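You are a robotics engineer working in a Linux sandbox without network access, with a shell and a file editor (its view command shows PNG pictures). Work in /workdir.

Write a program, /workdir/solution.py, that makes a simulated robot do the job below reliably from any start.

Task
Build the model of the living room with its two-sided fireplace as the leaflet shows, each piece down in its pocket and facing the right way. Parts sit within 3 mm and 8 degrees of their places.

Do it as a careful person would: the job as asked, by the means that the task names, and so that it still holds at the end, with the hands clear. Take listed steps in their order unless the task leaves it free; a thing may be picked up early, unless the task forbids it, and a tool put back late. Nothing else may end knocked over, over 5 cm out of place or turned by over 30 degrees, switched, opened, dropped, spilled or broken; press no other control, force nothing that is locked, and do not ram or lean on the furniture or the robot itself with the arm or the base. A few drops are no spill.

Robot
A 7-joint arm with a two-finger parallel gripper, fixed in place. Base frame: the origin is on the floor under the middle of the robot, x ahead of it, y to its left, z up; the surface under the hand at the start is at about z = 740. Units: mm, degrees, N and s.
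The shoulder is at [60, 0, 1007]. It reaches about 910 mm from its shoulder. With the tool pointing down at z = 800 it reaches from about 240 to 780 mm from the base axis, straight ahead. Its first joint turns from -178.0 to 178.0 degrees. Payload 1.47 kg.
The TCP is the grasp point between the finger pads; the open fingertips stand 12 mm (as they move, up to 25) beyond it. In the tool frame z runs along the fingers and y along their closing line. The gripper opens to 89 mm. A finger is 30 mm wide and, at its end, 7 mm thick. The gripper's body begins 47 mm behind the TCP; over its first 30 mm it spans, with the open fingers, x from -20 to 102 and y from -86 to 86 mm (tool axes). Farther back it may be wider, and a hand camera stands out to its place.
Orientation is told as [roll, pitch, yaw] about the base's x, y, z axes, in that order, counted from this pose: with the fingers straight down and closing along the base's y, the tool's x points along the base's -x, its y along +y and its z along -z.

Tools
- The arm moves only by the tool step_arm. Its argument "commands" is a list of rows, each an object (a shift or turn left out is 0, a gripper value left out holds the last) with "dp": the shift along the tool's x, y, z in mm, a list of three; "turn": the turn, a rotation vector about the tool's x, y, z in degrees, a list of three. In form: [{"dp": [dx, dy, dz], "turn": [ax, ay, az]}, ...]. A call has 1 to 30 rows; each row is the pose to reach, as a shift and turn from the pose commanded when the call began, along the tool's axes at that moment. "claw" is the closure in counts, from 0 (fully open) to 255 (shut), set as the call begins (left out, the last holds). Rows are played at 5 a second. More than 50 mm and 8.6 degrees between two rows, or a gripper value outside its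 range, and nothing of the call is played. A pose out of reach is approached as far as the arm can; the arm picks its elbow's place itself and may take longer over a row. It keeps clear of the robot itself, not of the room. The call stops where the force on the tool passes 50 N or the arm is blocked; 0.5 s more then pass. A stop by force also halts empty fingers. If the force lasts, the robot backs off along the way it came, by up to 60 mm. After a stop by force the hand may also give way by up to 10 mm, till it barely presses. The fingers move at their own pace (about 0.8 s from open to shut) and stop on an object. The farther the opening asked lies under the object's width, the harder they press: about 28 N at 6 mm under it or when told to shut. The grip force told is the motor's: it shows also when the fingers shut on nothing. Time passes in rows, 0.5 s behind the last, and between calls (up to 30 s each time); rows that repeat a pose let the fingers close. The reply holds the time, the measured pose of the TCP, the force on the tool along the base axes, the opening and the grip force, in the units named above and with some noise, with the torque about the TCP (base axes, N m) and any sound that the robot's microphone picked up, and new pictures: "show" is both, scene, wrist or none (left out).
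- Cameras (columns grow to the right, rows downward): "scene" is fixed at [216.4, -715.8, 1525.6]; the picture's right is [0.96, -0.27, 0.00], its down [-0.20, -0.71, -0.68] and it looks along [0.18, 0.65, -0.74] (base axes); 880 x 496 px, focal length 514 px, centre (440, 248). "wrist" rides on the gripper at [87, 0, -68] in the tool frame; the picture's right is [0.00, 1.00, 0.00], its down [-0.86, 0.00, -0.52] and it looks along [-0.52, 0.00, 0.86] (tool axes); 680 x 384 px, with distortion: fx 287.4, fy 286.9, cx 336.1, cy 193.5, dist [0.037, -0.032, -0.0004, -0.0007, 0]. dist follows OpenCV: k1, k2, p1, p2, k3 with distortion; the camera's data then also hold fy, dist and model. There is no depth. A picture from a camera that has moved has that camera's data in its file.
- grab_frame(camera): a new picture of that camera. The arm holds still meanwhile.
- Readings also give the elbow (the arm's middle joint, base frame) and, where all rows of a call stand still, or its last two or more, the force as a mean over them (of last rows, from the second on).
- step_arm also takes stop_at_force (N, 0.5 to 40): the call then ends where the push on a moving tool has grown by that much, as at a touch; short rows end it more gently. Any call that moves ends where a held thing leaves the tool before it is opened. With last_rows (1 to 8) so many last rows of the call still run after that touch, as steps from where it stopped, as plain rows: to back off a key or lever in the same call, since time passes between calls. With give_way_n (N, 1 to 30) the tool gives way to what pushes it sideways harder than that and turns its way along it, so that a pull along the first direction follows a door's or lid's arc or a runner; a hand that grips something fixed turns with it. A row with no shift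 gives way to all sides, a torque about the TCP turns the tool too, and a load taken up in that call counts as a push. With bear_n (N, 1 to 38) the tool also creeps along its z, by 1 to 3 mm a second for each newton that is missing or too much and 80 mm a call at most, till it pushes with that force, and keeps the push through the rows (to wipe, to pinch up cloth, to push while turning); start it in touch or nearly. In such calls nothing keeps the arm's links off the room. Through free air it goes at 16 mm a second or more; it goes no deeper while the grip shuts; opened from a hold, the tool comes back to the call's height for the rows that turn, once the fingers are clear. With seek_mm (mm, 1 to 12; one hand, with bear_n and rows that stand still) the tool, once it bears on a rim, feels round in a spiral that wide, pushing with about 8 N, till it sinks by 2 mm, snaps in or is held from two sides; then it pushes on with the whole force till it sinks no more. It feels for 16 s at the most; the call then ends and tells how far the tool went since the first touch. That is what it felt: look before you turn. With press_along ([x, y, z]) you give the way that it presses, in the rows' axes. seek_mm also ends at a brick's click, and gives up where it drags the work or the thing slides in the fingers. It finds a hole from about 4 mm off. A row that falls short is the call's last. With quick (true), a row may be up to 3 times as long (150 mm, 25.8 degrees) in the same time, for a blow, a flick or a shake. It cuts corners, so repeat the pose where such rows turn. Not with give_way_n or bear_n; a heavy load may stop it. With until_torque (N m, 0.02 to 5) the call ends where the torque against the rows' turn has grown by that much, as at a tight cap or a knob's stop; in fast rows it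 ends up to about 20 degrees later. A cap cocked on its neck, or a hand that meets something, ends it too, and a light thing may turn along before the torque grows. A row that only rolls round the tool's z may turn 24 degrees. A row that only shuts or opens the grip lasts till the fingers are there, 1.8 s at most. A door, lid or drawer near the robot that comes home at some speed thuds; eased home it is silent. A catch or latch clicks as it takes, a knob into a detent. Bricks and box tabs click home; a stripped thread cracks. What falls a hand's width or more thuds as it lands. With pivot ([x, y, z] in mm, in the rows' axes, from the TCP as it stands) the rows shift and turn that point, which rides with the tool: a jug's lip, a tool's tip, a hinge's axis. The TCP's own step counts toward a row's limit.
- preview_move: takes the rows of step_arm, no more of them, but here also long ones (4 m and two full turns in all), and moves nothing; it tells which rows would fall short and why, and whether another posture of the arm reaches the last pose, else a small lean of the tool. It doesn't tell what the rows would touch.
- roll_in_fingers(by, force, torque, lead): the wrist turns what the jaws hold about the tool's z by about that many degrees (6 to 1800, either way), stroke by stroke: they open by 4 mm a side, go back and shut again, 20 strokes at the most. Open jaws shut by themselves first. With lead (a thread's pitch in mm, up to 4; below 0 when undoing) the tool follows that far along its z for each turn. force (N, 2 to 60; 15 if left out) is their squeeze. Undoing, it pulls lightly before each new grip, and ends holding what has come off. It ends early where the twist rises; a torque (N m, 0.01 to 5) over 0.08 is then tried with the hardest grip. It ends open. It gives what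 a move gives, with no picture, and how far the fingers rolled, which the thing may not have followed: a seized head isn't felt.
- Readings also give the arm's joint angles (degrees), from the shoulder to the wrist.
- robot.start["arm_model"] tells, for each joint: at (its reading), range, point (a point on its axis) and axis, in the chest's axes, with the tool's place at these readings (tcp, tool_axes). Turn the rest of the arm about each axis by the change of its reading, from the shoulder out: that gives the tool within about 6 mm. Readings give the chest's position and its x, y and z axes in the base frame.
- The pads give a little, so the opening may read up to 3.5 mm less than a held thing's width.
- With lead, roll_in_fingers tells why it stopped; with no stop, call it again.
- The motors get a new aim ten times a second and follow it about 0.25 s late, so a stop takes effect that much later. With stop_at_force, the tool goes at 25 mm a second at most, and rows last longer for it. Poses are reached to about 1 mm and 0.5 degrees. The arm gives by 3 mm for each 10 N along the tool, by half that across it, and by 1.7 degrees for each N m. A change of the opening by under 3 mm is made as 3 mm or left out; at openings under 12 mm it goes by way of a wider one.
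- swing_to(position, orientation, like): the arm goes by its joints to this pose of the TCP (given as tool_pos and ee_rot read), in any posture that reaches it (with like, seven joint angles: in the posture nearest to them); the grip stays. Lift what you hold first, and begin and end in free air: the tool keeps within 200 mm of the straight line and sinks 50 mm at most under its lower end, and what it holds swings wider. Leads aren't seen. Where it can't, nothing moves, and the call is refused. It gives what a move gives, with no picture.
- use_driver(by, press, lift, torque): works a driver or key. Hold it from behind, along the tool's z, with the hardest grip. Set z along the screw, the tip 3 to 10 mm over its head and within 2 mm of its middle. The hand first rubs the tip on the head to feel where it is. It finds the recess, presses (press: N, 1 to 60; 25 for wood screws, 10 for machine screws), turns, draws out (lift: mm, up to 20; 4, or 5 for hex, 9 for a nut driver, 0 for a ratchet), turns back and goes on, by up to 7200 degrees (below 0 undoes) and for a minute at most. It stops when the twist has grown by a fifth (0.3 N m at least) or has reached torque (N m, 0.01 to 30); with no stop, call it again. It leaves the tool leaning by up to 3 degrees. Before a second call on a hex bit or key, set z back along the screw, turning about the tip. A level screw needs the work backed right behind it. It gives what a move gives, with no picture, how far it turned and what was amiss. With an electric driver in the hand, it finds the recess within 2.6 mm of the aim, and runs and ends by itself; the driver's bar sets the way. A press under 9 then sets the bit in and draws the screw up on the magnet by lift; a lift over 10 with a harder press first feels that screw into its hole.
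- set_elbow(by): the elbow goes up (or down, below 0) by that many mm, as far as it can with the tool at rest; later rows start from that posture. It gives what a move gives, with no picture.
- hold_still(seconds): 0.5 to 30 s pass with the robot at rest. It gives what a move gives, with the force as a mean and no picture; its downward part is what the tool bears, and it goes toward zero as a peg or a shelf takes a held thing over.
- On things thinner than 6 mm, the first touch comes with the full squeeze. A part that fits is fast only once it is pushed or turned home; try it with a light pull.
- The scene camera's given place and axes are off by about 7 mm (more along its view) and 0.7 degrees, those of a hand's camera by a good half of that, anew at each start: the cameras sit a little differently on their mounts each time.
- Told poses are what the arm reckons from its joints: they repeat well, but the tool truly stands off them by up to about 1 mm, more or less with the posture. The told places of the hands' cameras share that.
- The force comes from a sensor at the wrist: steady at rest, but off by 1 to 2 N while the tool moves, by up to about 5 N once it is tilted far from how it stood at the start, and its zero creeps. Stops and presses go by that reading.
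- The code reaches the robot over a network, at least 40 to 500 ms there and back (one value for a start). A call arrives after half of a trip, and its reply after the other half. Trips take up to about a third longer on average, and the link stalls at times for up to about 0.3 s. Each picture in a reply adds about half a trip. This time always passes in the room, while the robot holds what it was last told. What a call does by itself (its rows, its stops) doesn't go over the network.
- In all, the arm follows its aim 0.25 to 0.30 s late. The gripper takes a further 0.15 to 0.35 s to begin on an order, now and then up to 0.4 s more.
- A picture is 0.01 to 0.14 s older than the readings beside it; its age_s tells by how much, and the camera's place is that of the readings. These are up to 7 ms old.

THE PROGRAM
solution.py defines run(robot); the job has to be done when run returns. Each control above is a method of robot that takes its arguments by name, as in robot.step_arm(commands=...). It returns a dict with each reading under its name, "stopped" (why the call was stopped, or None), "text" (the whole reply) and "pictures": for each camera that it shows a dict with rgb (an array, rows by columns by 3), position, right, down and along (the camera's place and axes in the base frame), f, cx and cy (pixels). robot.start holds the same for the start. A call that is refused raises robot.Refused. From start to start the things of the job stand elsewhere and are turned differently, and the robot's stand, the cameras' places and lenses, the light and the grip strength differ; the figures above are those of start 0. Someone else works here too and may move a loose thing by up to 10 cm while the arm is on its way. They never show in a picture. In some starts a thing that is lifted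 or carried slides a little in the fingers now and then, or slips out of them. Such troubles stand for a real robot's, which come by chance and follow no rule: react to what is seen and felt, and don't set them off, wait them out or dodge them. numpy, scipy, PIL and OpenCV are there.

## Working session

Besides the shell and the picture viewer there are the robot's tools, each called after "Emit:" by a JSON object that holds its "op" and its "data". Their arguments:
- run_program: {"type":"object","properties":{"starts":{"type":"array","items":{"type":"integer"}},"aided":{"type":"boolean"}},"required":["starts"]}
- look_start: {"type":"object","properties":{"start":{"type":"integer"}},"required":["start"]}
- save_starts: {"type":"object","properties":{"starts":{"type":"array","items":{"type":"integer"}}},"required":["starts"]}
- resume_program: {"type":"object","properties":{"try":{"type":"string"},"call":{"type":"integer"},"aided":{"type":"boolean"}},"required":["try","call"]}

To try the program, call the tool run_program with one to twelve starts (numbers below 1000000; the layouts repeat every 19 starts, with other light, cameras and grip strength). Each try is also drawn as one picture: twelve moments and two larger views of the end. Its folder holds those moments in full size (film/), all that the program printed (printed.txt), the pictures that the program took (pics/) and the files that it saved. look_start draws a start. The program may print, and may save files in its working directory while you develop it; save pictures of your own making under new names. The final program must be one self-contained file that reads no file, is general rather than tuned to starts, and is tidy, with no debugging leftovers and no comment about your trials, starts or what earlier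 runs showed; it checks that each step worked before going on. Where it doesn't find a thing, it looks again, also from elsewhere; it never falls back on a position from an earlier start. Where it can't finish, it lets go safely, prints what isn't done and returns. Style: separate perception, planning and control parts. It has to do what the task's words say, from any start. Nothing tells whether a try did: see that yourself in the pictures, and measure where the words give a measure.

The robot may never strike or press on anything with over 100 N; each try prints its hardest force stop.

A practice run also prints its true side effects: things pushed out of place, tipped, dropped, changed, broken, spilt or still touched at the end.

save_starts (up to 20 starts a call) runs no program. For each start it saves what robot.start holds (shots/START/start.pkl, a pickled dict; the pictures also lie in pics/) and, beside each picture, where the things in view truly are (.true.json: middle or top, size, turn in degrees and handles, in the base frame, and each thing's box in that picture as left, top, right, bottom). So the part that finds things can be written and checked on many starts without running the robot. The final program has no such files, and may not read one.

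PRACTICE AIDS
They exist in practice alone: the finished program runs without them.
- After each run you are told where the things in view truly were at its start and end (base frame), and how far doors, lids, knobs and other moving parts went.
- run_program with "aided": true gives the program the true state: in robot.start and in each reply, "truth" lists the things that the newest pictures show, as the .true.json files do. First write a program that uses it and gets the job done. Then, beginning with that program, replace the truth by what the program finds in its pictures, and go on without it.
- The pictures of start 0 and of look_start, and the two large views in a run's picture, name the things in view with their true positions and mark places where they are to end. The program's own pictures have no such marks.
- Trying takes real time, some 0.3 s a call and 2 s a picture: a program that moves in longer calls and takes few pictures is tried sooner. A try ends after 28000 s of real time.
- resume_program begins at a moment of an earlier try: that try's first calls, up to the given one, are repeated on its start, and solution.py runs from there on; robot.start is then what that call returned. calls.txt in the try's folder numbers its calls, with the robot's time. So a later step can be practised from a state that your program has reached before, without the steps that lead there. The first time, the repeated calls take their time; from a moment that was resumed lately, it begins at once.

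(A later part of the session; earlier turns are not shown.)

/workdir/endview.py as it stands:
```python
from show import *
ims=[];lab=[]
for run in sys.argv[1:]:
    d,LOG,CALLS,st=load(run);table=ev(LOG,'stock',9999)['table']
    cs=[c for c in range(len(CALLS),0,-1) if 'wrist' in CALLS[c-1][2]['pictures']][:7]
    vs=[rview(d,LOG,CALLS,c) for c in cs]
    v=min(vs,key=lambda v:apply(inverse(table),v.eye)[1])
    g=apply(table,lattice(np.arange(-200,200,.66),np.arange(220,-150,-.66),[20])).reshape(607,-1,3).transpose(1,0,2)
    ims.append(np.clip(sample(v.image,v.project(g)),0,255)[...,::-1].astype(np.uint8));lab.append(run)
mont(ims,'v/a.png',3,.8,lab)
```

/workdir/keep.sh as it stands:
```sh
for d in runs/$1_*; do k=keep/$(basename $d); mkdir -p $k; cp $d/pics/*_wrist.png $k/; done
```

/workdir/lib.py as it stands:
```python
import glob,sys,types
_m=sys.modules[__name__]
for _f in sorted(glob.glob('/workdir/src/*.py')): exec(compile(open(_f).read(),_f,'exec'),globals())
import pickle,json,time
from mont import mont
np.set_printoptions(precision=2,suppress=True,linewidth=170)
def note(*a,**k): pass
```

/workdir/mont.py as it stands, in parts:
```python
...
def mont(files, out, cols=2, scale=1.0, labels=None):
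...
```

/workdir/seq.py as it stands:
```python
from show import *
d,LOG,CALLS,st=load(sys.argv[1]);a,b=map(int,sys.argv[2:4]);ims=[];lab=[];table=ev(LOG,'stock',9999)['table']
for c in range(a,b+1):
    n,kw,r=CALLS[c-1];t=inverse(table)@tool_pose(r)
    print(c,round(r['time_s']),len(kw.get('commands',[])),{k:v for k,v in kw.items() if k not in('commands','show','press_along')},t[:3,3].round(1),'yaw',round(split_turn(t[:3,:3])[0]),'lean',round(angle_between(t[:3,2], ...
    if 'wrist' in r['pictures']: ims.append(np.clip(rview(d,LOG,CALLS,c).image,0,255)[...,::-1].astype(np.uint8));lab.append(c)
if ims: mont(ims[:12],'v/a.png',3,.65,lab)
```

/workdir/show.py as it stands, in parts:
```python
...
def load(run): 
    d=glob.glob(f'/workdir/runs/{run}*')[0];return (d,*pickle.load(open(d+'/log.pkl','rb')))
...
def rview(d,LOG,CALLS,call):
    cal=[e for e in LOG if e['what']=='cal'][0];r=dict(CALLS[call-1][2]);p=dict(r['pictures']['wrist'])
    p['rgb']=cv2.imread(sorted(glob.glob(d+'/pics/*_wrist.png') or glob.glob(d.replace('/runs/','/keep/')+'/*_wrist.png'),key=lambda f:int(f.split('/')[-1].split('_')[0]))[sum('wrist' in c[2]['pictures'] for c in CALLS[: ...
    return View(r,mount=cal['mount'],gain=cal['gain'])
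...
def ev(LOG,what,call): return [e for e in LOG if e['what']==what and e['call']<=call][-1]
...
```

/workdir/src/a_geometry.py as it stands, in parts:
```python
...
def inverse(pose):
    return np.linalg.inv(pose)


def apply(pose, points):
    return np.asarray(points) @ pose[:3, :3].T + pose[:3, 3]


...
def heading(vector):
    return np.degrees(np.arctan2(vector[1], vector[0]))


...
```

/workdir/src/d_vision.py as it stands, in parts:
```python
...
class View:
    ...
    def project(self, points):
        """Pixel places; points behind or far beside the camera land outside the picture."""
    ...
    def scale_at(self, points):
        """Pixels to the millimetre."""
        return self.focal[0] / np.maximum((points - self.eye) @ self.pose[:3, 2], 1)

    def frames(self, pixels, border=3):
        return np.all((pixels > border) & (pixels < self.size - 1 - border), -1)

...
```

Emit:
{"op": "run_program", "data": {"starts": [221,222,223,224,225,226,227,228,229,231]}}

```text
start 221: the program ran to its end; ended at 897 s after 317 calls; force stops 0; side effects: none; picture: runs/027_start221/film.png
truly, at the start (base frame, mm): model hearth middle [503.0, 298.0, 753.0], turned 1.0 degrees; model log fire middle [423.0, 327.0, 760.0], turned 94.0 degrees; model firebox middle [493.0, -246.0, 776.0], turned 177.0 degrees; model mantel middle [412.0, -261.0, 750.0], turned 30.0 degrees; model chimney middle [547.0, -364.0, 768.0], turned 1.0 degrees; model sofa corner middle [344.0, 424.0, 766.0], turned -88.0 degrees; model sofa seat middle [341.0, 349.0, 766.0], turned -94.0 degrees; model sofa seat middle [421.0, 275.0, 766.0], turned -95.0 degrees; model coffee table middle [504.0, 413.0, 757.0], turned -5.0 degrees; model media unit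 middle [580.0, 392.0, 758.0], turned -89.0 degrees; model television middle [530.0, -429.0, 762.0], turned 164.0 degrees; model ottoman middle [360.0, 265.0, 758.0], turned 145.0 degrees; model ottoman middle [430.0, -377.0, 758.0], turned -139.0 degrees; model armchair middle [419.0, 406.0, 771.0], turned 116.0 degrees; model armchair middle [335.0, -339.0, 771.0], turned -22.0 degrees; model pedestal table middle [491.0, -329.0, 765.0], turned -153.0 degrees
truly, at the end (base frame, mm): model hearth middle [451.0, 2.0, 763.0], turned -92.0 degrees; model log fire middle [451.0, 2.0, 782.0], turned 89.0 degrees; model firebox middle [452.0, 2.0, 798.0], turned -91.0 degrees; model mantel middle [452.0, 2.0, 818.0], turned 89.0 degrees; model chimney middle [452.0, 2.0, 846.0], turned 89.0 degrees; model sofa corner middle [363.0, 167.0, 776.0], turned -91.0 degrees; model sofa seat middle [410.0, 165.0, 776.0], turned 179.0 degrees; model sofa seat middle [362.0, 120.0, 776.0], turned -92.0 degrees; model coffee table middle [442.0, 93.0, 767.0], turned 89.0 degrees; model media unit middle [553.0, 122.0, 768.0], turned -91.0 degrees; model television middle [553.0, 122.0, 799.0], turned -91.0 degrees; model ottoman middle [370.0, -53.0, 768.0], turned 172.0 degrees; model ottoman middle [492.0, -57.0, 768.0], turned 171.0 degrees; model armchair middle [491.0, -113.0, 781.0], turned -2.0 degrees; model armchair middle [368.0, -110.0, 781.0], turned -1.0 degrees; model pedestal table middle [430.0, -105.0, 775.0], turned -118.0 degrees
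The model is built.

start 222: the program ran to its end; ended at 1003 s after 354 calls; force stops 0; side effects: none; picture: runs/027_start222/film.png
truly, at the start (base frame, mm): model hearth middle [188.0, 614.0, 753.0], turned 48.0 degrees; model log fire middle [95.0, 589.0, 760.0], turned -40.0 degrees; model firebox middle [583.0, 256.0, 776.0], turned 126.0 degrees; model mantel middle [533.0, 190.0, 750.0], turned 41.0 degrees; model chimney middle [744.0, 234.0, 768.0], turned 51.0 degrees; model sofa corner middle [-13.0, 585.0, 766.0], turned -41.0 degrees; model sofa seat middle [39.0, 532.0, 766.0], turned -47.0 degrees; model sofa seat middle [148.0, 538.0, 766.0], turned -48.0 degrees; model coffee table middle [105.0, 693.0, 757.0], turned 42.0 degrees; model media unit middle [172.0, 734.0, 758.0], turned -42.0 degrees; model television middle [697.0, 206.0, 767.0], turned -67.0 degrees; model ottoman middle [115.0, 469.0, 758.0], turned -135.0 degrees; model ottoman middle [644.0, 79.0, 758.0], turned 146.0 degrees; model armchair middle [28.0, 625.0, 771.0], turned 45.0 degrees; model armchair middle [590.0, 59.0, 771.0], turned 42.0 degrees; model pedestal table middle [609.0, 148.0, 765.0], turned -42.0 degrees
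truly, at the end (base frame, mm): model hearth middle [408.0, 406.0, 763.0], turned -40.0 degrees; model log fire middle [408.0, 406.0, 782.0], turned -40.0 degrees; model firebox middle [408.0, 406.0, 798.0], turned 139.0 degrees; model mantel middle [408.0, 406.0, 818.0], turned 139.0 degrees; model chimney middle [408.0, 406.0, 846.0], turned 139.0 degrees; model sofa corner middle [223.0, 440.0, 776.0], turned -40.0 degrees; model sofa seat middle [259.0, 410.0, 776.0], turned -41.0 degrees; model sofa seat middle [254.0, 476.0, 776.0], turned -131.0 degrees; model coffee table middle [330.0, 455.0, 767.0], turned 139.0 degrees; model media unit middle [378.0, 560.0, 768.0], turned -40.0 degrees; model television middle [378.0, 560.0, 799.0], turned -40.0 degrees; model ottoman middle [398.0, 308.0, 768.0], turned -55.0 degrees; model ottoman middle [479.0, 400.0, 768.0], turned 138.0 degrees; model armchair middle [521.0, 364.0, 781.0], turned 50.0 degrees; model armchair middle [441.0, 271.0, 781.0], turned 50.0 degrees; model pedestal table middle [477.0, 322.0, 775.0], turned -8.0 degrees
hearth: the piece slipped in the fingers or out of them; looking again
hearth: the piece slipped in the fingers or out of them; looking again
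fire: the piece is not where it was; looking again
The model is built.

start 223: the program ran to its end; ended at 1142 s after 395 calls; force stops 0; side effects: none; picture: runs/027_start223/film.png
truly, at the start (base frame, mm): model hearth middle [512.0, 173.0, 753.0], turned -3.0 degrees; model log fire middle [450.0, 224.0, 760.0], turned -144.0 degrees; model firebox middle [467.0, -353.0, 776.0], turned -8.0 degrees; model mantel middle [387.0, -348.0, 750.0], turned -4.0 degrees; model chimney middle [470.0, -481.0, 768.0], turned 160.0 degrees; model sofa corner middle [363.0, 311.0, 766.0], turned -92.0 degrees; model sofa seat middle [577.0, 309.0, 766.0], turned -91.0 degrees; model sofa seat middle [436.0, 173.0, 766.0], turned -179.0 degrees; model coffee table middle [514.0, 262.0, 757.0], turned 3.0 degrees; model media unit middle [596.0, 219.0, 758.0], turned 109.0 degrees; model television middle [507.0, -553.0, 762.0], turned -20.0 degrees; model ottoman middle [377.0, 155.0, 758.0], turned -92.0 degrees; model ottoman middle [289.0, -329.0, 758.0], turned -82.0 degrees; model armchair middle [441.0, 305.0, 771.0], turned -90.0 degrees; model armchair middle [298.0, -473.0, 771.0], turned -11.0 degrees; model pedestal table middle [380.0, -479.0, 765.0], turned -151.0 degrees
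truly, at the end (base frame, mm): model hearth middle [456.0, -115.0, 763.0], turned -95.0 degrees; model log fire middle [456.0, -115.0, 782.0], turned -94.0 degrees; model firebox middle [456.0, -115.0, 798.0], turned -94.0 degrees; model mantel middle [456.0, -115.0, 818.0], turned 86.0 degrees; model chimney middle [456.0, -115.0, 846.0], turned -94.0 degrees; model sofa corner middle [377.0, 55.0, 776.0], turned -94.0 degrees; model sofa seat middle [423.0, 52.0, 776.0], turned 175.0 degrees; model sofa seat middle [372.0, 8.0, 776.0], turned -95.0 degrees; model coffee table middle [451.0, -23.0, 767.0], turned 85.0 degrees; model media unit middle [564.0, 0.0, 768.0], turned -95.0 degrees; model television middle [564.0, 0.0, 799.0], turned -94.0 degrees; model ottoman middle [372.0, -165.0, 768.0], turned 150.0 degrees; model armchair middle [368.0, -221.0, 781.0], turned -4.0 degrees; model armchair middle [489.0, -231.0, 781.0], turned -4.0 degrees; model pedestal table middle [429.0, -220.0, 775.0], turned -97.0 degrees; model vase middle [429.0, -220.0, 805.0], turned -69.0 degrees
corner: the piece is not where it was; looking again
seat: the piece slipped in the fingers or out of them; looking again
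armchair: the piece slipped in the fingers or out of them; looking again
The model is built.

start 224: the program ran to its end; ended at 923 s after 322 calls; force stops 0; side effects: none; picture: runs/027_start224/film.png
truly, at the start (base frame, mm): model hearth middle [291.0, 515.0, 753.0], turned 45.0 degrees; model log fire middle [217.0, 523.0, 760.0], turned -147.0 degrees; model firebox middle [652.0, 131.0, 776.0], turned 40.0 degrees; model mantel middle [576.0, 53.0, 750.0], turned 49.0 degrees; model chimney middle [796.0, 88.0, 768.0], turned 46.0 degrees; model sofa corner middle [89.0, 496.0, 766.0], turned -44.0 degrees; model sofa seat middle [161.0, 401.0, 766.0], turned -119.0 degrees; model sofa seat middle [227.0, 444.0, 766.0], turned -172.0 degrees; model coffee table middle [338.0, 569.0, 757.0], turned -44.0 degrees; model media unit middle [224.0, 621.0, 758.0], turned 24.0 degrees; model television middle [730.0, 61.0, 767.0], turned -179.0 degrees; model ottoman middle [191.0, 356.0, 758.0], turned -138.0 degrees; model ottoman middle [650.0, -142.0, 753.0], turned 12.0 degrees; model armchair middle [146.0, 533.0, 771.0], turned -90.0 degrees; model armchair middle [612.0, -30.0, 771.0], turned -87.0 degrees; model pedestal table middle [495.0, 33.0, 765.0], turned -85.0 degrees
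truly, at the end (base frame, mm): model hearth middle [470.0, 279.0, 763.0], turned -47.0 degrees; model log fire middle [470.0, 278.0, 782.0], turned 133.0 degrees; model firebox middle [470.0, 279.0, 798.0], turned -47.0 degrees; model mantel middle [470.0, 279.0, 818.0], turned 132.0 degrees; model chimney middle [471.0, 279.0, 846.0], turned -47.0 degrees; model sofa corner middle [291.0, 333.0, 776.0], turned -47.0 degrees; model sofa seat middle [324.0, 300.0, 776.0], turned -47.0 degrees; model sofa seat middle [325.0, 366.0, 776.0], turned -137.0 degrees; model coffee table middle [399.0, 338.0, 767.0], turned -47.0 degrees; model media unit middle [457.0, 436.0, 768.0], turned 133.0 degrees; model television middle [456.0, 436.0, 799.0], turned -47.0 degrees; model ottoman middle [540.0, 266.0, 768.0], turned 160.0 degrees; model ottoman middle [451.0, 183.0, 768.0], turned -83.0 degrees; model armchair middle [578.0, 226.0, 781.0], turned 44.0 degrees; model armchair middle [490.0, 142.0, 781.0], turned 43.0 degrees; model pedestal table middle [530.0, 188.0, 775.0], turned -49.0 degrees
The model is built.

start 225: the program ran to its end; ended at 1218 s after 401 calls; force stops 0; side effects: none; picture: runs/027_start225/film.png
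truly, at the start (base frame, mm): model hearth middle [429.0, 299.0, 753.0], turned 4.0 degrees; model log fire middle [373.0, 343.0, 760.0], turned -138.0 degrees; model firebox middle [506.0, -240.0, 776.0], turned 4.0 degrees; model mantel middle [427.0, -253.0, 750.0], turned 8.0 degrees; model chimney middle [597.0, -359.0, 768.0], turned 10.0 degrees; model sofa corner middle [264.0, 419.0, 766.0], turned -85.0 degrees; model sofa seat middle [265.0, 344.0, 766.0], turned -91.0 degrees; model sofa seat middle [348.0, 272.0, 766.0], turned -92.0 degrees; model coffee table middle [425.0, 414.0, 757.0], turned -2.0 degrees; model media unit middle [505.0, 367.0, 758.0], turned 65.0 degrees; model television middle [534.0, -326.0, 767.0], turned -116.0 degrees; model ottoman middle [292.0, 269.0, 758.0], turned 108.0 degrees; model ottoman middle [348.0, -248.0, 758.0], turned -83.0 degrees; model armchair middle [360.0, 432.0, 771.0], turned -34.0 degrees; model armchair middle [349.0, -407.0, 771.0], turned -90.0 degrees; model pedestal table middle [438.0, -338.0, 765.0], turned -83.0 degrees
truly, at the end (base frame, mm): model hearth middle [447.0, 1.0, 763.0], turned -83.0 degrees; model log fire middle [447.0, 0.0, 782.0], turned 97.0 degrees; model firebox middle [447.0, 1.0, 798.0], turned -83.0 degrees; model mantel middle [447.0, 1.0, 818.0], turned 97.0 degrees; model chimney middle [447.0, 1.0, 846.0], turned 97.0 degrees; model sofa corner middle [336.0, 152.0, 776.0], turned -83.0 degrees; model sofa seat middle [383.0, 157.0, 776.0], turned -174.0 degrees; model sofa seat middle [342.0, 105.0, 776.0], turned -83.0 degrees; model coffee table middle [425.0, 90.0, 767.0], turned 97.0 degrees; model media unit middle [530.0, 134.0, 768.0], turned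 97.0 degrees; model television middle [530.0, 134.0, 799.0], turned -83.0 degrees; model ottoman middle [374.0, -65.0, 768.0], turned -63.0 degrees; model ottoman middle [496.0, -52.0, 768.0], turned -102.0 degrees; model armchair middle [381.0, -121.0, 781.0], turned 8.0 degrees; model armchair middle [501.0, -106.0, 781.0], turned 6.0 degrees; model pedestal table middle [441.0, -108.0, 775.0], turned -25.0 degrees
television: the piece has turned in the fingers; looking again
armchair: the piece slipped in the fingers or out of them; looking again
armchair: the piece slipped in the fingers or out of them; looking again
The model is built.

start 226: the program ran to its end; ended at 1223 s after 415 calls; force stops 0; side effects: none; picture: runs/027_start226/film.png
truly, at the start (base frame, mm): model hearth middle [487.0, 172.0, 753.0], turned 6.0 degrees; model log fire middle [380.0, 207.0, 760.0], turned 173.0 degrees; model firebox middle [537.0, -311.0, 774.0], turned 4.0 degrees; model mantel middle [418.0, -352.0, 750.0], turned 178.0 degrees; model chimney middle [602.0, -480.0, 768.0], turned 7.0 degrees; model sofa corner middle [320.0, 286.0, 766.0], turned -83.0 degrees; model sofa seat middle [318.0, 179.0, 766.0], turned -158.0 degrees; model sofa seat middle [407.0, 142.0, 766.0], turned -90.0 degrees; model coffee table middle [480.0, 286.0, 757.0], turned 0.0 degrees; model media unit middle [557.0, 271.0, 758.0], turned -84.0 degrees; model television middle [524.0, -427.0, 767.0], turned -145.0 degrees; model ottoman middle [326.0, 115.0, 758.0], turned -20.0 degrees; model ottoman middle [351.0, -376.0, 758.0], turned -152.0 degrees; model armchair middle [420.0, 293.0, 771.0], turned 33.0 degrees; model armchair middle [386.0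, -482.0, 771.0], turned -26.0 degrees; model pedestal table middle [400.0, -564.0, 760.0], turned 4.0 degrees
truly, at the end (base frame, mm): model hearth middle [474.0, -125.0, 763.0], turned -86.0 degrees; model log fire middle [474.0, -126.0, 782.0], turned 93.0 degrees; model firebox middle [474.0, -126.0, 798.0], turned -86.0 degrees; model mantel middle [474.0, -126.0, 818.0], turned -86.0 degrees; model chimney middle [475.0, -125.0, 846.0], turned 94.0 degrees; model sofa corner middle [370.0, 32.0, 776.0], turned -86.0 degrees; model sofa seat middle [374.0, -15.0, 776.0], turned -86.0 degrees; model sofa seat middle [418.0, 35.0, 776.0], turned -176.0 degrees; model coffee table middle [456.0, -35.0, 767.0], turned 93.0 degrees; model media unit middle [564.0, 4.0, 768.0], turned 94.0 degrees; model television middle [564.0, 5.0, 799.0], turned -87.0 degrees; model ottoman middle [398.0, -186.0, 768.0], turned 160.0 degrees; model ottoman middle [520.0, -180.0, 768.0], turned -179.0 degrees; model armchair middle [401.0, -243.0, 781.0], turned 4.0 degrees; model armchair middle [523.0, -235.0, 781.0], turned 4.0 degrees; model pedestal table middle [462.0, -233.0, 775.0], turned 28.0 degrees
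hearth: the piece slipped in the fingers or out of them; looking again
ottoman: the piece slipped in the fingers or out of them; looking again
vase: the piece slipped in the fingers or out of them; looking again
The model is built.

start 227: the program ran to its end; ended at 1026 s after 365 calls; force stops 0; side effects: none; picture: runs/027_start227/film.png
truly, at the start (base frame, mm): model hearth middle [350.0, 485.0, 753.0], turned 41.0 degrees; model log fire middle [262.0, 496.0, 760.0], turned -79.0 degrees; model firebox middle [718.0, 64.0, 776.0], turned -59.0 degrees; model mantel middle [624.0, 33.0, 750.0], turned 40.0 degrees; model chimney middle [825.0, 31.0, 768.0], turned 42.0 degrees; model sofa corner middle [147.0, 482.0, 766.0], turned -48.0 degrees; model sofa seat middle [197.0, 439.0, 766.0], turned 79.0 degrees; model sofa seat middle [284.0, 407.0, 766.0], turned -137.0 degrees; model coffee table middle [266.0, 578.0, 757.0], turned -79.0 degrees; model media unit middle [349.0, 607.0, 758.0], turned -49.0 degrees; model television middle [665.0, -204.0, 762.0], turned 60.0 degrees; model ottoman middle [241.0, 365.0, 758.0], turned -51.0 degrees; model ottoman middle [570.0, -33.0, 758.0], turned -110.0 degrees; model armchair middle [207.0, 531.0, 771.0], turned -46.0 degrees; model armchair middle [641.0, -96.0, 771.0], turned 101.0 degrees; model pedestal table middle [678.0, -34.0, 765.0], turned -51.0 degrees
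truly, at the end (base frame, mm): model hearth middle [511.0, 228.0, 763.0], turned 130.0 degrees; model log fire middle [511.0, 228.0, 782.0], turned -50.0 degrees; model firebox middle [511.0, 228.0, 798.0], turned -50.0 degrees; model mantel middle [511.0, 228.0, 818.0], turned 130.0 degrees; model chimney middle [511.0, 228.0, 846.0], turned -50.0 degrees; model sofa corner middle [335.0, 293.0, 776.0], turned -50.0 degrees; model sofa seat middle [365.0, 257.0, 776.0], turned -50.0 degrees; model sofa seat middle [371.0, 323.0, 776.0], turned -140.0 degrees; model coffee table middle [443.0, 290.0, 767.0], turned -50.0 degrees; model media unit middle [508.0, 385.0, 768.0], turned -50.0 degrees; model television middle [508.0, 384.0, 799.0], turned -50.0 degrees; model ottoman middle [485.0, 132.0, 768.0], turned 139.0 degrees; model ottoman middle [580.0, 211.0, 768.0], turned -85.0 degrees; model armchair middle [615.0, 167.0, 781.0], turned 40.0 degrees; model armchair middle [522.0, 89.0, 781.0], turned 41.0 degrees; model pedestal table middle [565.0, 133.0, 775.0], turned 23.0 degrees
hearth: the piece slipped in the fingers or out of them; looking again
firebox: the piece does not seem to sit in its place; looking again
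armchair: the piece slipped in the fingers or out of them; looking again
The model is built.

start 228: the program ran to its end; ended at 936 s after 313 calls; force stops 0; side effects: none; picture: runs/027_start228/film.png
truly, at the start (base frame, mm): model hearth middle [451.0, 312.0, 753.0], turned 2.0 degrees; model log fire middle [369.0, 361.0, 760.0], turned -86.0 degrees; model firebox middle [500.0, -229.0, 776.0], turned -2.0 degrees; model mantel middle [420.0, -233.0, 750.0], turned 2.0 degrees; model chimney middle [578.0, -357.0, 768.0], turned 4.0 degrees; model sofa corner middle [291.0, 436.0, 766.0], turned -87.0 degrees; model sofa seat middle [289.0, 361.0, 766.0], turned -93.0 degrees; model sofa seat middle [358.0, 289.0, 766.0], turned 134.0 degrees; model coffee table middle [423.0, 443.0, 757.0], turned -174.0 degrees; model media unit middle [511.0, 392.0, 758.0], turned -97.0 degrees; model television middle [476.0, -364.0, 767.0], turned 125.0 degrees; model ottoman middle [292.0, 286.0, 758.0], turned -90.0 degrees; model ottoman middle [325.0, -336.0, 758.0], turned -115.0 degrees; model armchair middle [369.0, 436.0, 771.0], turned -85.0 degrees; model armchair middle [409.0, -321.0, 771.0], turned -83.0 degrees; model pedestal table middle [405.0, -429.0, 760.0], turned -32.0 degrees
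truly, at the end (base frame, mm): model hearth middle [453.0, 6.0, 763.0], turned -87.0 degrees; model log fire middle [453.0, 6.0, 782.0], turned -86.0 degrees; model firebox middle [453.0, 5.0, 798.0], turned 93.0 degrees; model mantel middle [453.0, 6.0, 818.0], turned 93.0 degrees; model chimney middle [454.0, 6.0, 846.0], turned 92.0 degrees; model sofa corner middle [352.0, 163.0, 776.0], turned -87.0 degrees; model sofa seat middle [399.0, 166.0, 776.0], turned -177.0 degrees; model sofa seat middle [354.0, 117.0, 776.0], turned -87.0 degrees; model coffee table middle [437.0, 97.0, 767.0], turned -87.0 degrees; model media unit middle [545.0, 135.0, 768.0], turned -87.0 degrees; model television middle [545.0, 135.0, 799.0], turned -87.0 degrees; model ottoman middle [498.0, -49.0, 768.0], turned 129.0 degrees; model ottoman middle [376.0, -55.0, 768.0], turned 65.0 degrees; model armchair middle [502.0, -105.0, 781.0], turned 3.0 degrees; model armchair middle [380.0, -111.0, 781.0], turned 4.0 degrees; model pedestal table middle [440.0, -102.0, 775.0], turned 23.0 degrees
armchair: another piece has been moved; looking again
The model is built.

start 229: the program ran to its end; ended at 900 s after 296 calls; force stops 0; side effects: none; picture: runs/027_start229/film.png
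truly, at the start (base frame, mm): model hearth middle [267.0, 572.0, 753.0], turned 47.0 degrees; model log fire middle [136.0, 709.0, 755.0], turned 171.0 degrees; model firebox middle [638.0, 196.0, 776.0], turned 42.0 degrees; model mantel middle [582.0, 138.0, 750.0], turned 46.0 degrees; model chimney middle [783.0, 156.0, 768.0], turned 48.0 degrees; model sofa corner middle [65.0, 547.0, 766.0], turned -42.0 degrees; model sofa seat middle [124.0, 482.0, 766.0], turned -171.0 degrees; model sofa seat middle [235.0, 490.0, 766.0], turned -147.0 degrees; model coffee table middle [186.0, 653.0, 757.0], turned 41.0 degrees; model media unit middle [254.0, 693.0, 758.0], turned -43.0 degrees; model television middle [708.0, 106.0, 767.0], turned 53.0 degrees; model ottoman middle [171.0, 441.0, 758.0], turned -45.0 degrees; model ottoman middle [746.0, 28.0, 753.0], turned 10.0 degrees; model armchair middle [121.0, 602.0, 771.0], turned -40.0 degrees; model armchair middle [620.0, -11.0, 771.0], turned 39.0 degrees; model pedestal table middle [643.0, 77.0, 765.0], turned -45.0 degrees
truly, at the end (base frame, mm): model hearth middle [453.0, 340.0, 763.0], turned -45.0 degrees; model log fire middle [453.0, 340.0, 782.0], turned 135.0 degrees; model firebox middle [453.0, 340.0, 798.0], turned -46.0 degrees; model mantel middle [452.0, 340.0, 818.0], turned 134.0 degrees; model chimney middle [453.0, 340.0, 846.0], turned 134.0 degrees; model sofa corner middle [271.0, 390.0, 776.0], turned -45.0 degrees; model sofa seat middle [304.0, 356.0, 776.0], turned -45.0 degrees; model sofa seat middle [304.0, 423.0, 776.0], turned -135.0 degrees; model coffee table middle [379.0, 396.0, 767.0], turned 135.0 degrees; model media unit middle [435.0, 496.0, 768.0],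 turned -45.0 degrees; model television middle [435.0, 495.0, 799.0], turned -45.0 degrees; model ottoman middle [435.0, 243.0, 768.0], turned -70.0 degrees; model armchair middle [475.0, 203.0, 781.0], turned 45.0 degrees; model armchair middle [562.0, 289.0, 781.0], turned 45.0 degrees; model pedestal table middle [514.0, 251.0, 775.0], turned -4.0 degrees; model vase middle [514.0, 251.0, 805.0], turned -139.0 degrees
The model is built.

start 231: the program ran to its end; ended at 1338 s after 429 calls; force stops 0; side effects: none; picture: runs/027_start231/film.png
truly, at the start (base frame, mm): model hearth middle [272.0, 580.0, 753.0], turned 50.0 degrees; model log fire middle [194.0, 579.0, 760.0], turned 125.0 degrees; model firebox middle [626.0, 171.0, 776.0], turned -145.0 degrees; model mantel middle [757.0, 187.0, 750.0], turned -114.0 degrees; model chimney middle [840.0, 235.0, 768.0], turned 56.0 degrees; model sofa corner middle [72.0, 545.0, 766.0], turned -39.0 degrees; model sofa seat middle [126.0, 493.0, 766.0], turned -45.0 degrees; model sofa seat middle [221.0, 514.0, 766.0], turned 41.0 degrees; model coffee table middle [205.0, 667.0, 757.0], turned 134.0 degrees; model media unit middle [252.0, 700.0, 758.0], turned -40.0 degrees; model television middle [880.0, 179.0, 764.0], turned 73.0 degrees; model ottoman middle [183.0, 445.0, 758.0], turned -42.0 degrees; model ottoman middle [675.0, 225.0, 758.0], turned 37.0 degrees; model armchair middle [124.0, 603.0, 771.0], turned -37.0 degrees; model armchair middle [690.0, 34.0, 771.0], turned 139.0 degrees; model pedestal table middle [713.0, 138.0, 765.0], turned -37.0 degrees
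truly, at the end (base frame, mm): model hearth middle [491.0, 375.0, 763.0], turned -39.0 degrees; model log fire middle [491.0, 375.0, 782.0], turned 141.0 degrees; model firebox middle [491.0, 375.0, 798.0], turned 141.0 degrees; model mantel middle [491.0, 375.0, 818.0], turned 141.0 degrees; model chimney middle [491.0, 375.0, 846.0], turned -39.0 degrees; model sofa corner middle [305.0, 407.0, 776.0], turned -39.0 degrees; model sofa seat middle [335.0, 443.0, 776.0], turned -129.0 degrees; model sofa seat middle [342.0, 377.0, 776.0], turned -39.0 degrees; model coffee table middle [413.0, 424.0, 767.0], turned 141.0 degrees; model media unit middle [458.0, 529.0, 768.0], turned -40.0 degrees; model television middle [458.0, 530.0, 799.0], turned -39.0 degrees; model ottoman middle [484.0, 278.0, 768.0], turned -7.0 degrees; model ottoman middle [561.0, 372.0, 768.0], turned 32.0 degrees; model armchair middle [527.0, 242.0, 781.0], turned 50.0 degrees; model armchair middle [604.0, 336.0, 781.0], turned 51.0 degrees; model pedestal table middle [562.0, 294.0, 775.0], turned 23.0 degrees
pedestal: the piece slipped in the fingers or out of them; looking again
vase: the piece slipped in the fingers or out of them; looking again
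The model is built.
```

```bash
cd /workdir && export OMP_NUM_THREADS=1 OPENBLAS_NUM_THREADS=1; sh keep.sh 027; python3 brief.py 027_start22{3,5,6,7,8} 027_start231 2>&1 | sed -E 's/\[[0-9]+ [a-z ]+\] //g' | cut -c1-420; python3 endview.py 027_start22{1,2,3,4,5,6,7,8,9} 027_start231; python3 -c "
import cv2;i=cv2.imread('v/a.png');cv2.imwrite('v/a.png',cv2.resize(i,None,fx=.62,fy=.62,interpolation=cv2.INTER_AREA))"
```

```text
== 027_start223 395
SLID(68 0.09>0.33>0.73 [ 0.3 22.6 -0.1 -9.2]) LEFT(74 2.0) SIGHT(113 0.01) 
  115 SETBACK corner: the piece is not where it was FOUND(corner 0.78 tilt0 [-336. -109.   26.]) 
  148 SETBACK seat: the piece slipped in the fingers or out of them FOUND(media unit 0.84 tilt0 [-309.  111.   18.]) FOUND(coffee table 0.81 tilt0 [-341.   25.   17.]) FOUND(ottoman 0.74 tilt0 [-220.  -99.   18.]) FOUND(plant 0.73 tilt0 [-222.  135.   33.]) MISSING ['seat'] FOUND(seat 0.76 tilt0 [-209.  -26.   26.]) FOUND(seat 0.76 tilt0 [-395.   80.   26.]) FOUND(armchair 0.72 tilt0 [-376.  -53.   31.]) SLID(180 0.2
  267 SETBACK armchair: the piece slipped in the fingers or out of them FOUND(armchair 0.63 tilt0 [-133.   10.   46.]) SLID(363 0.59>0.83>0.83 [-0.   1.1  0.1  0. ]) [373 plant]
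== 027_start225 401
LEFT(74 3.2) LEFT(80 3.3) LEFT(86 2.2) LEFT(92 2.9) SLID(139 0.23>0.59>0.79 [-0.3  4.2  0.   3.3]) SLID(209 0.25>0.35>0.36 [-0. 14.  0.  0.]) 
  219 SETBACK television: the piece has turned in the fingers FOUND(television 0.67 tilt0 [-261.  -56.   27.]) SLID(233 0.25>0.67>0.67 [ 0.  11.7 -0.   0. ]) 
  251 SETBACK armchair: the piece slipped in the fingers or out of them FOUND(armchair 0.72 tilt0 [-319.  -12.   31.]) 
  269 SETBACK armchair: the piece slipped in the fingers or out of them FOUND(armchair 0.71 tilt12 [-235.   13.   34.]) SLID(321 0.07>0.82>0.82 [-0.  -3.3 -0.  -0. ]) SLID(334 0.18>0.74>0.74 [-0.   3.8  0.   0. ]) SLID(373 0.30>0.79>0.80 [0.  2.4 0.1 0. ]) [383 plant]
== 027_start226 415

  39 SETBACK hearth: the piece slipped in the fingers or out of them FOUND(hearth 0.87 tilt0 [-250.   29.   13.]) SLID(81 0.29>0.89>0.90 [-0.   2.8  0.1 -0. ]) SLID(97 0.18>0.88>0.89 [-0.   2.8  0.  -0. ]) 
  258 SETBACK ottoman: the piece slipped in the fingers or out of them FOUND(ottoman 0.78 tilt88 [-241.   17.   18.]) [265 ottoman>park lean28] SLID(286 0.09>0.85>0.84 [-0.  -2.2  0.  -0. ]) [310 vase>park] 
  319 SETBACK vase: the piece slipped in the fingers or out of them FOUND(vase 0.61 tilt90 [187. -48.  11.]) [326 vase>park] SLID(335 0.44>0.77>0.78 [0.  0.9 0.  0. ]) [339 vase>park lean53] SLID(348 0.70>0.69>0.88 [ 0.6 -2.  -0.1  6.5]) SLID(371 0.31>0.97>0.97 [-0.   6.3  0.2 -0. ]) [395 plant]
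== 027_start227 365

  35 SETBACK hearth: the piece slipped in the fingers or out of them FOUND(hearth 0.88 tilt0 [-276.   41.   13.]) UNSEATED?(85 firebox n1 a129 s0.51 f0.66 r0.5 [-0.5 -0.1 -1.7  2.3 -2.9  0.3]) 
  87 SETBACK firebox: the piece does not seem to sit in its place SLID(117 0.29>0.83>0.87 [-0.   3.1  0.  -0. ]) LEFT(126 6.1) SLID(208 0.38>0.65>0.65 [-0.   5.4  0.  -0. ]) 
  242 SETBACK armchair: the piece slipped in the fingers or out of them FOUND(armchair 0.69 tilt10 [ 352. -131.   33.]) [342 plant]
== 027_start228 313
SLID(62 0.20>0.55>0.70 [ 0.8 11.2  0.  -1. ]) GONE?(198 pedestal a47 0.18) 
  200 SETBACK armchair: another piece has been moved FOUND(armchair 0.73 tilt0 [349. -62.  31.]) SLID(291 0.39>0.86>0.87 [ 0.   1.9 -0.   0. ]) [295 plant]
== 027_start231 429
SLID(66 0.39>0.88>0.88 [ 0.   3.1  0.  -0. ]) [87 chimney lean45] [168 televis>park lean46] SLID(178 0.11>0.39>0.85 [1.2 2.3 0.  2.3]) SLID(218 0.18>0.69>0.79 [-0.9 14.3  0.   1.7]) 
  268 SETBACK pedestal: the piece slipped in the fingers or out of them FOUND(pedestal 0.72 tilt11 [133. -19.  37.]) [289 vase>park] 
  300 SETBACK vase: the piece slipped in the fingers or out of them FOUND(vase 0.79 tilt89 [-275.  -54.   16.]) [307 vase>park lean59] [334 window lean30] SLID(352 0.24>0.80>0.85 [-0.   6.2 -0.2 -0. ]) UNSEATED?(379 coffee table n7 a497 s0.32 f0.33 r0.1 [ 0.5 -0.4 -0.3 -0.3 -0.9  0.1]) UNSEATED?(379 seat n7 a486 s0.11 f0.12 r-1.6 [-2.5 -2.3 -2.6 -2.1  1.6 -0.1]) FOUND(seat 0.74 tilt120 [-88. -40.  40.]) [379 seat>par
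```

View /workdir/v/a.png

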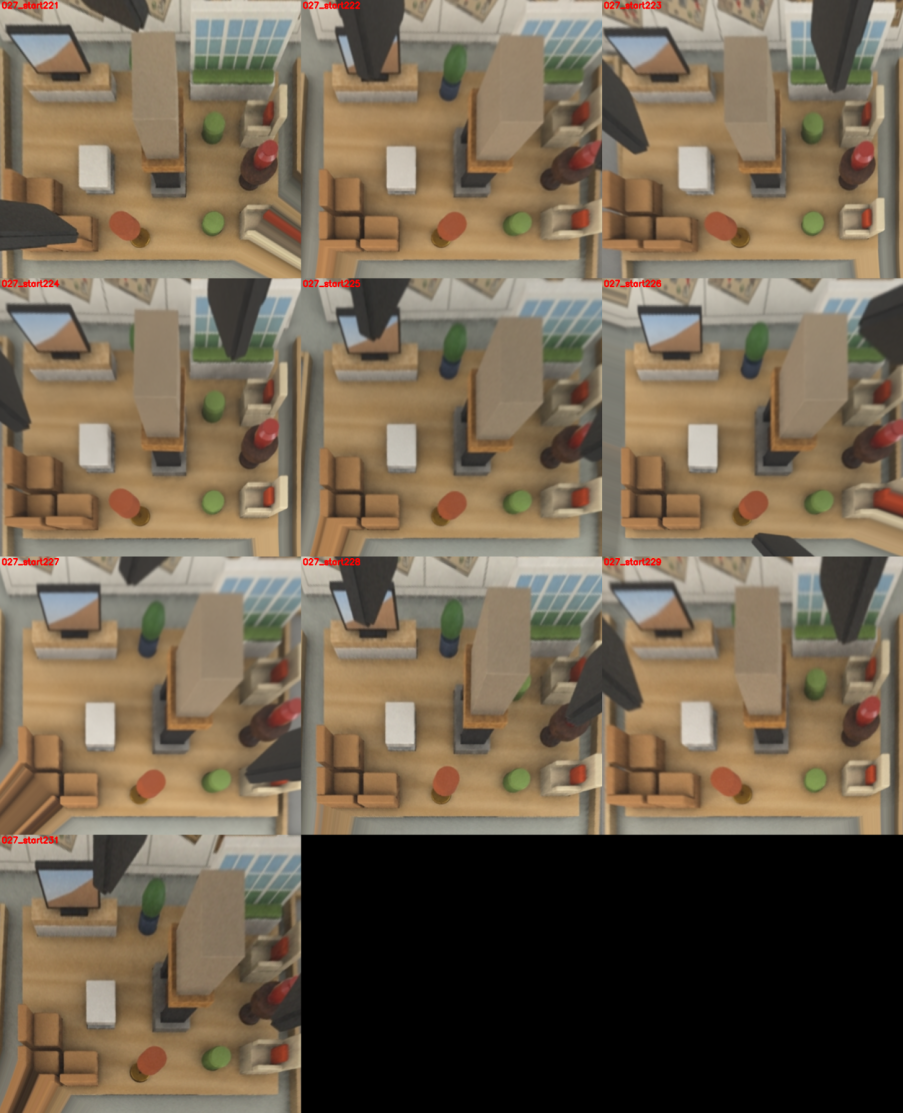

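```bash
cd /workdir && export OMP_NUM_THREADS=1 OPENBLAS_NUM_THREADS=1; python3 seq.py 027_start223 143 149 | cut -c1-260; python3 show.py 027_start223 134 154 plan review | cut -c1-130; cat > t.py <<'E'
from show import *
d,LOG,CALLS,st=load('027_start223')
for e in LOG:
    if e['what']=='stock': T=inverse(e['table']);print(e['call'],[((T@q)[:2,3].round(1),round(heading((T@q)[:3,0]),1)) for q in [e['plate']]+e['trays']])
d,LOG,CALLS,st=load('027_start231');s=ev(LOG,'stock',9999);P=apply(s['plate'],[-120,-40,20]);ims=[];lab=[]
for c in range(150,380):
    if 'wrist' in CALLS[c-1][2]['pictures']:
        v=rview(d,LOG,CALLS,c);q=v.project(P)
        if v.frames(q,30):
            r=int(60*v.scale_at(P));ims.append(cv2.resize(cv2.getRectSubPix(np.clip(v.image,0,255)[...,::-1].astype(np.uint8),(2*r,2*r),tuple(q)),(110,110)));lab.append(c)
mont(ims,'v/a.png',10,1,lab)
print([(e['call'],e['kind']) for e in LOG if e['what']=='plan' and e['call']>150])
E
python3 t.py
```

```text
143 425 6 {'stop_at_force': 8} [-262.5  -43.6   53. ] yaw -84 lean 0 w 42.0 F [-0.3, 0.6, -0.2]  []
144 426 15 {} [-214.   -26.9   75.4] yaw -86 lean 0 w 19.6 F [-1.6, 5.7, 6.5] stopped in row 5: the held thing left the tool; the commanded pose is now the measured one []
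145 428 3 {} [-214.8  -26.2   76.6] yaw -86 lean 1 w 16.8 F [-1.5, 5.5, 8.4]  []
146 429 25 {'stop_at_force': 2.5} [-214.9  -26.3   76.3] yaw -86 lean 1 w 10.8 F [-0.1, 0.9, -0.2] stopped in row 2: the force on the tool changed by as much as was asked; the commanded pose now lies on the row's line, as far along as the tool got []
147 431 4 {'claw': 198} [-214.8  -26.4   76.3] yaw -86 lean 1 w 19.6 F [-0.1, 0.4, 0.5]  []
148 434 14 {'stop_at_force': 8} [-214.8  -26.3  136.6] yaw -86 lean 1 w 19.6 F [-0.4, 0.5, -0.1]  []
149 435 0 {'by': 250} [-214.9  -26.3  136.4] yaw -86 lean 1 w 19.6 F [-0.4, 0.6, -0.2]  ['out of reach, approached as far as the arm can: row 1']
137 plan cpu=47.98 kind=seat cost=3.34 total=3.34 final=True width=42.00 lean=0.00
29 [(array([ 0., -0.]), np.float64(0.0)), (array([-319.6,   -9.5]), np.float64(-0.0)), (array([319.5, -10.3]), np.float64(-0.0))]
29 [(array([ 0., -0.]), np.float64(0.0)), (array([-319.6,   -9.5]), np.float64(-0.0)), (array([319.5, -10.3]), np.float64(-0.0))]
122 [(array([-3.5, -0. ]), np.float64(0.2)), (array([-319.6,   -9.5]), np.float64(-0.0)), (array([319.5, -10.3]), np.float64(-0.0))]
157 [(array([-3.2,  0.2]), np.float64(0.2)), (array([-319.6,   -9.5]), np.float64(-0.0)), (array([319.5, -10.3]), np.float64(-0.0))]
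171 [(array([-3.2,  0.2]), np.float64(0.2)), (array([-300.9,  -10.8]), np.float64(2.2)), (array([319.9, -10.6]), np.float64(-0.0))]
171 [(array([-3.2,  0.2]), np.float64(0.2)), (array([-300.9,  -10.8]), np.float64(2.2)), (array([319.9, -10.6]), np.float64(-0.0))]
274 [(array([-3.6,  0.3]), np.float64(0.2)), (array([-300.9,  -10.8]), np.float64(2.2)), (array([319.9, -10.6]), np.float64(-0.0))]
395 [(array([-3.4, -0.1]), np.float64(0.2)), (array([-300.9,  -10.8]), np.float64(2.2)), (array([319.9, -10.6]), np.float64(-0.0))]
[(156, 'coffee table'), (168, 'television'), (184, 'television'), (196, 'armchair'), (210, 'armchair'), (227, 'ottoman'), (241, 'ottoman'), (256, 'pedestal'), (275, 'pedestal'), (289, 'vase'), (307, 'vase'), (318, 'vase'), (334, 'window'), (346, 'lamp'), (360, 'plant'), (379, 'seat'), (392, 'seat'), (405, 'seat')]
```

View /workdir/v/a.png

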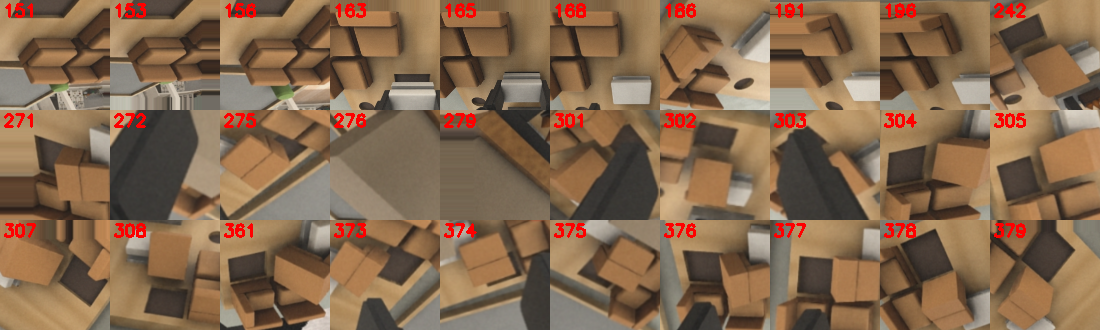

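```bash
cd /workdir && ls && wc -l src/*.py
```

```text
base0.py
brief.py
build.py
cal.pkl
closeup.py
cols.py
crops.py
d1.pkl
d2.pkl
data.py
det.py
dev
dimfit.py
ed.py
endview.py
far.py
geo.py
he0.pkl
held_test.py
heldview.py
ins.py
ins2.py
items.pkl
j3.py
joints.py
keep
keep.sh
lathefit.py
lib.py
mem.py
mont.py
o1
ott.py
pics
plan_test.py
platefit.py
plates.pkl
rests.py
runs
s36.py
scat.py
seq.py
shots
show.py
slides.py
slides2.py
slides3.py
solution.py
src
src_v1
src_v2
src_v3
src_v4
start0
state.py
stock.py
symm.py
t.py
t2.py
topmap.py
unused.py
v
ways.py
   362 src/a_geometry.py
   109 src/b_kit.py
    98 src/c_robot.py
   310 src/d_vision.py
   462 src/e_finding.py
   194 src/f_planning.py
   237 src/g_grasping.py
   500 src/h_control.py
  2272 total
```

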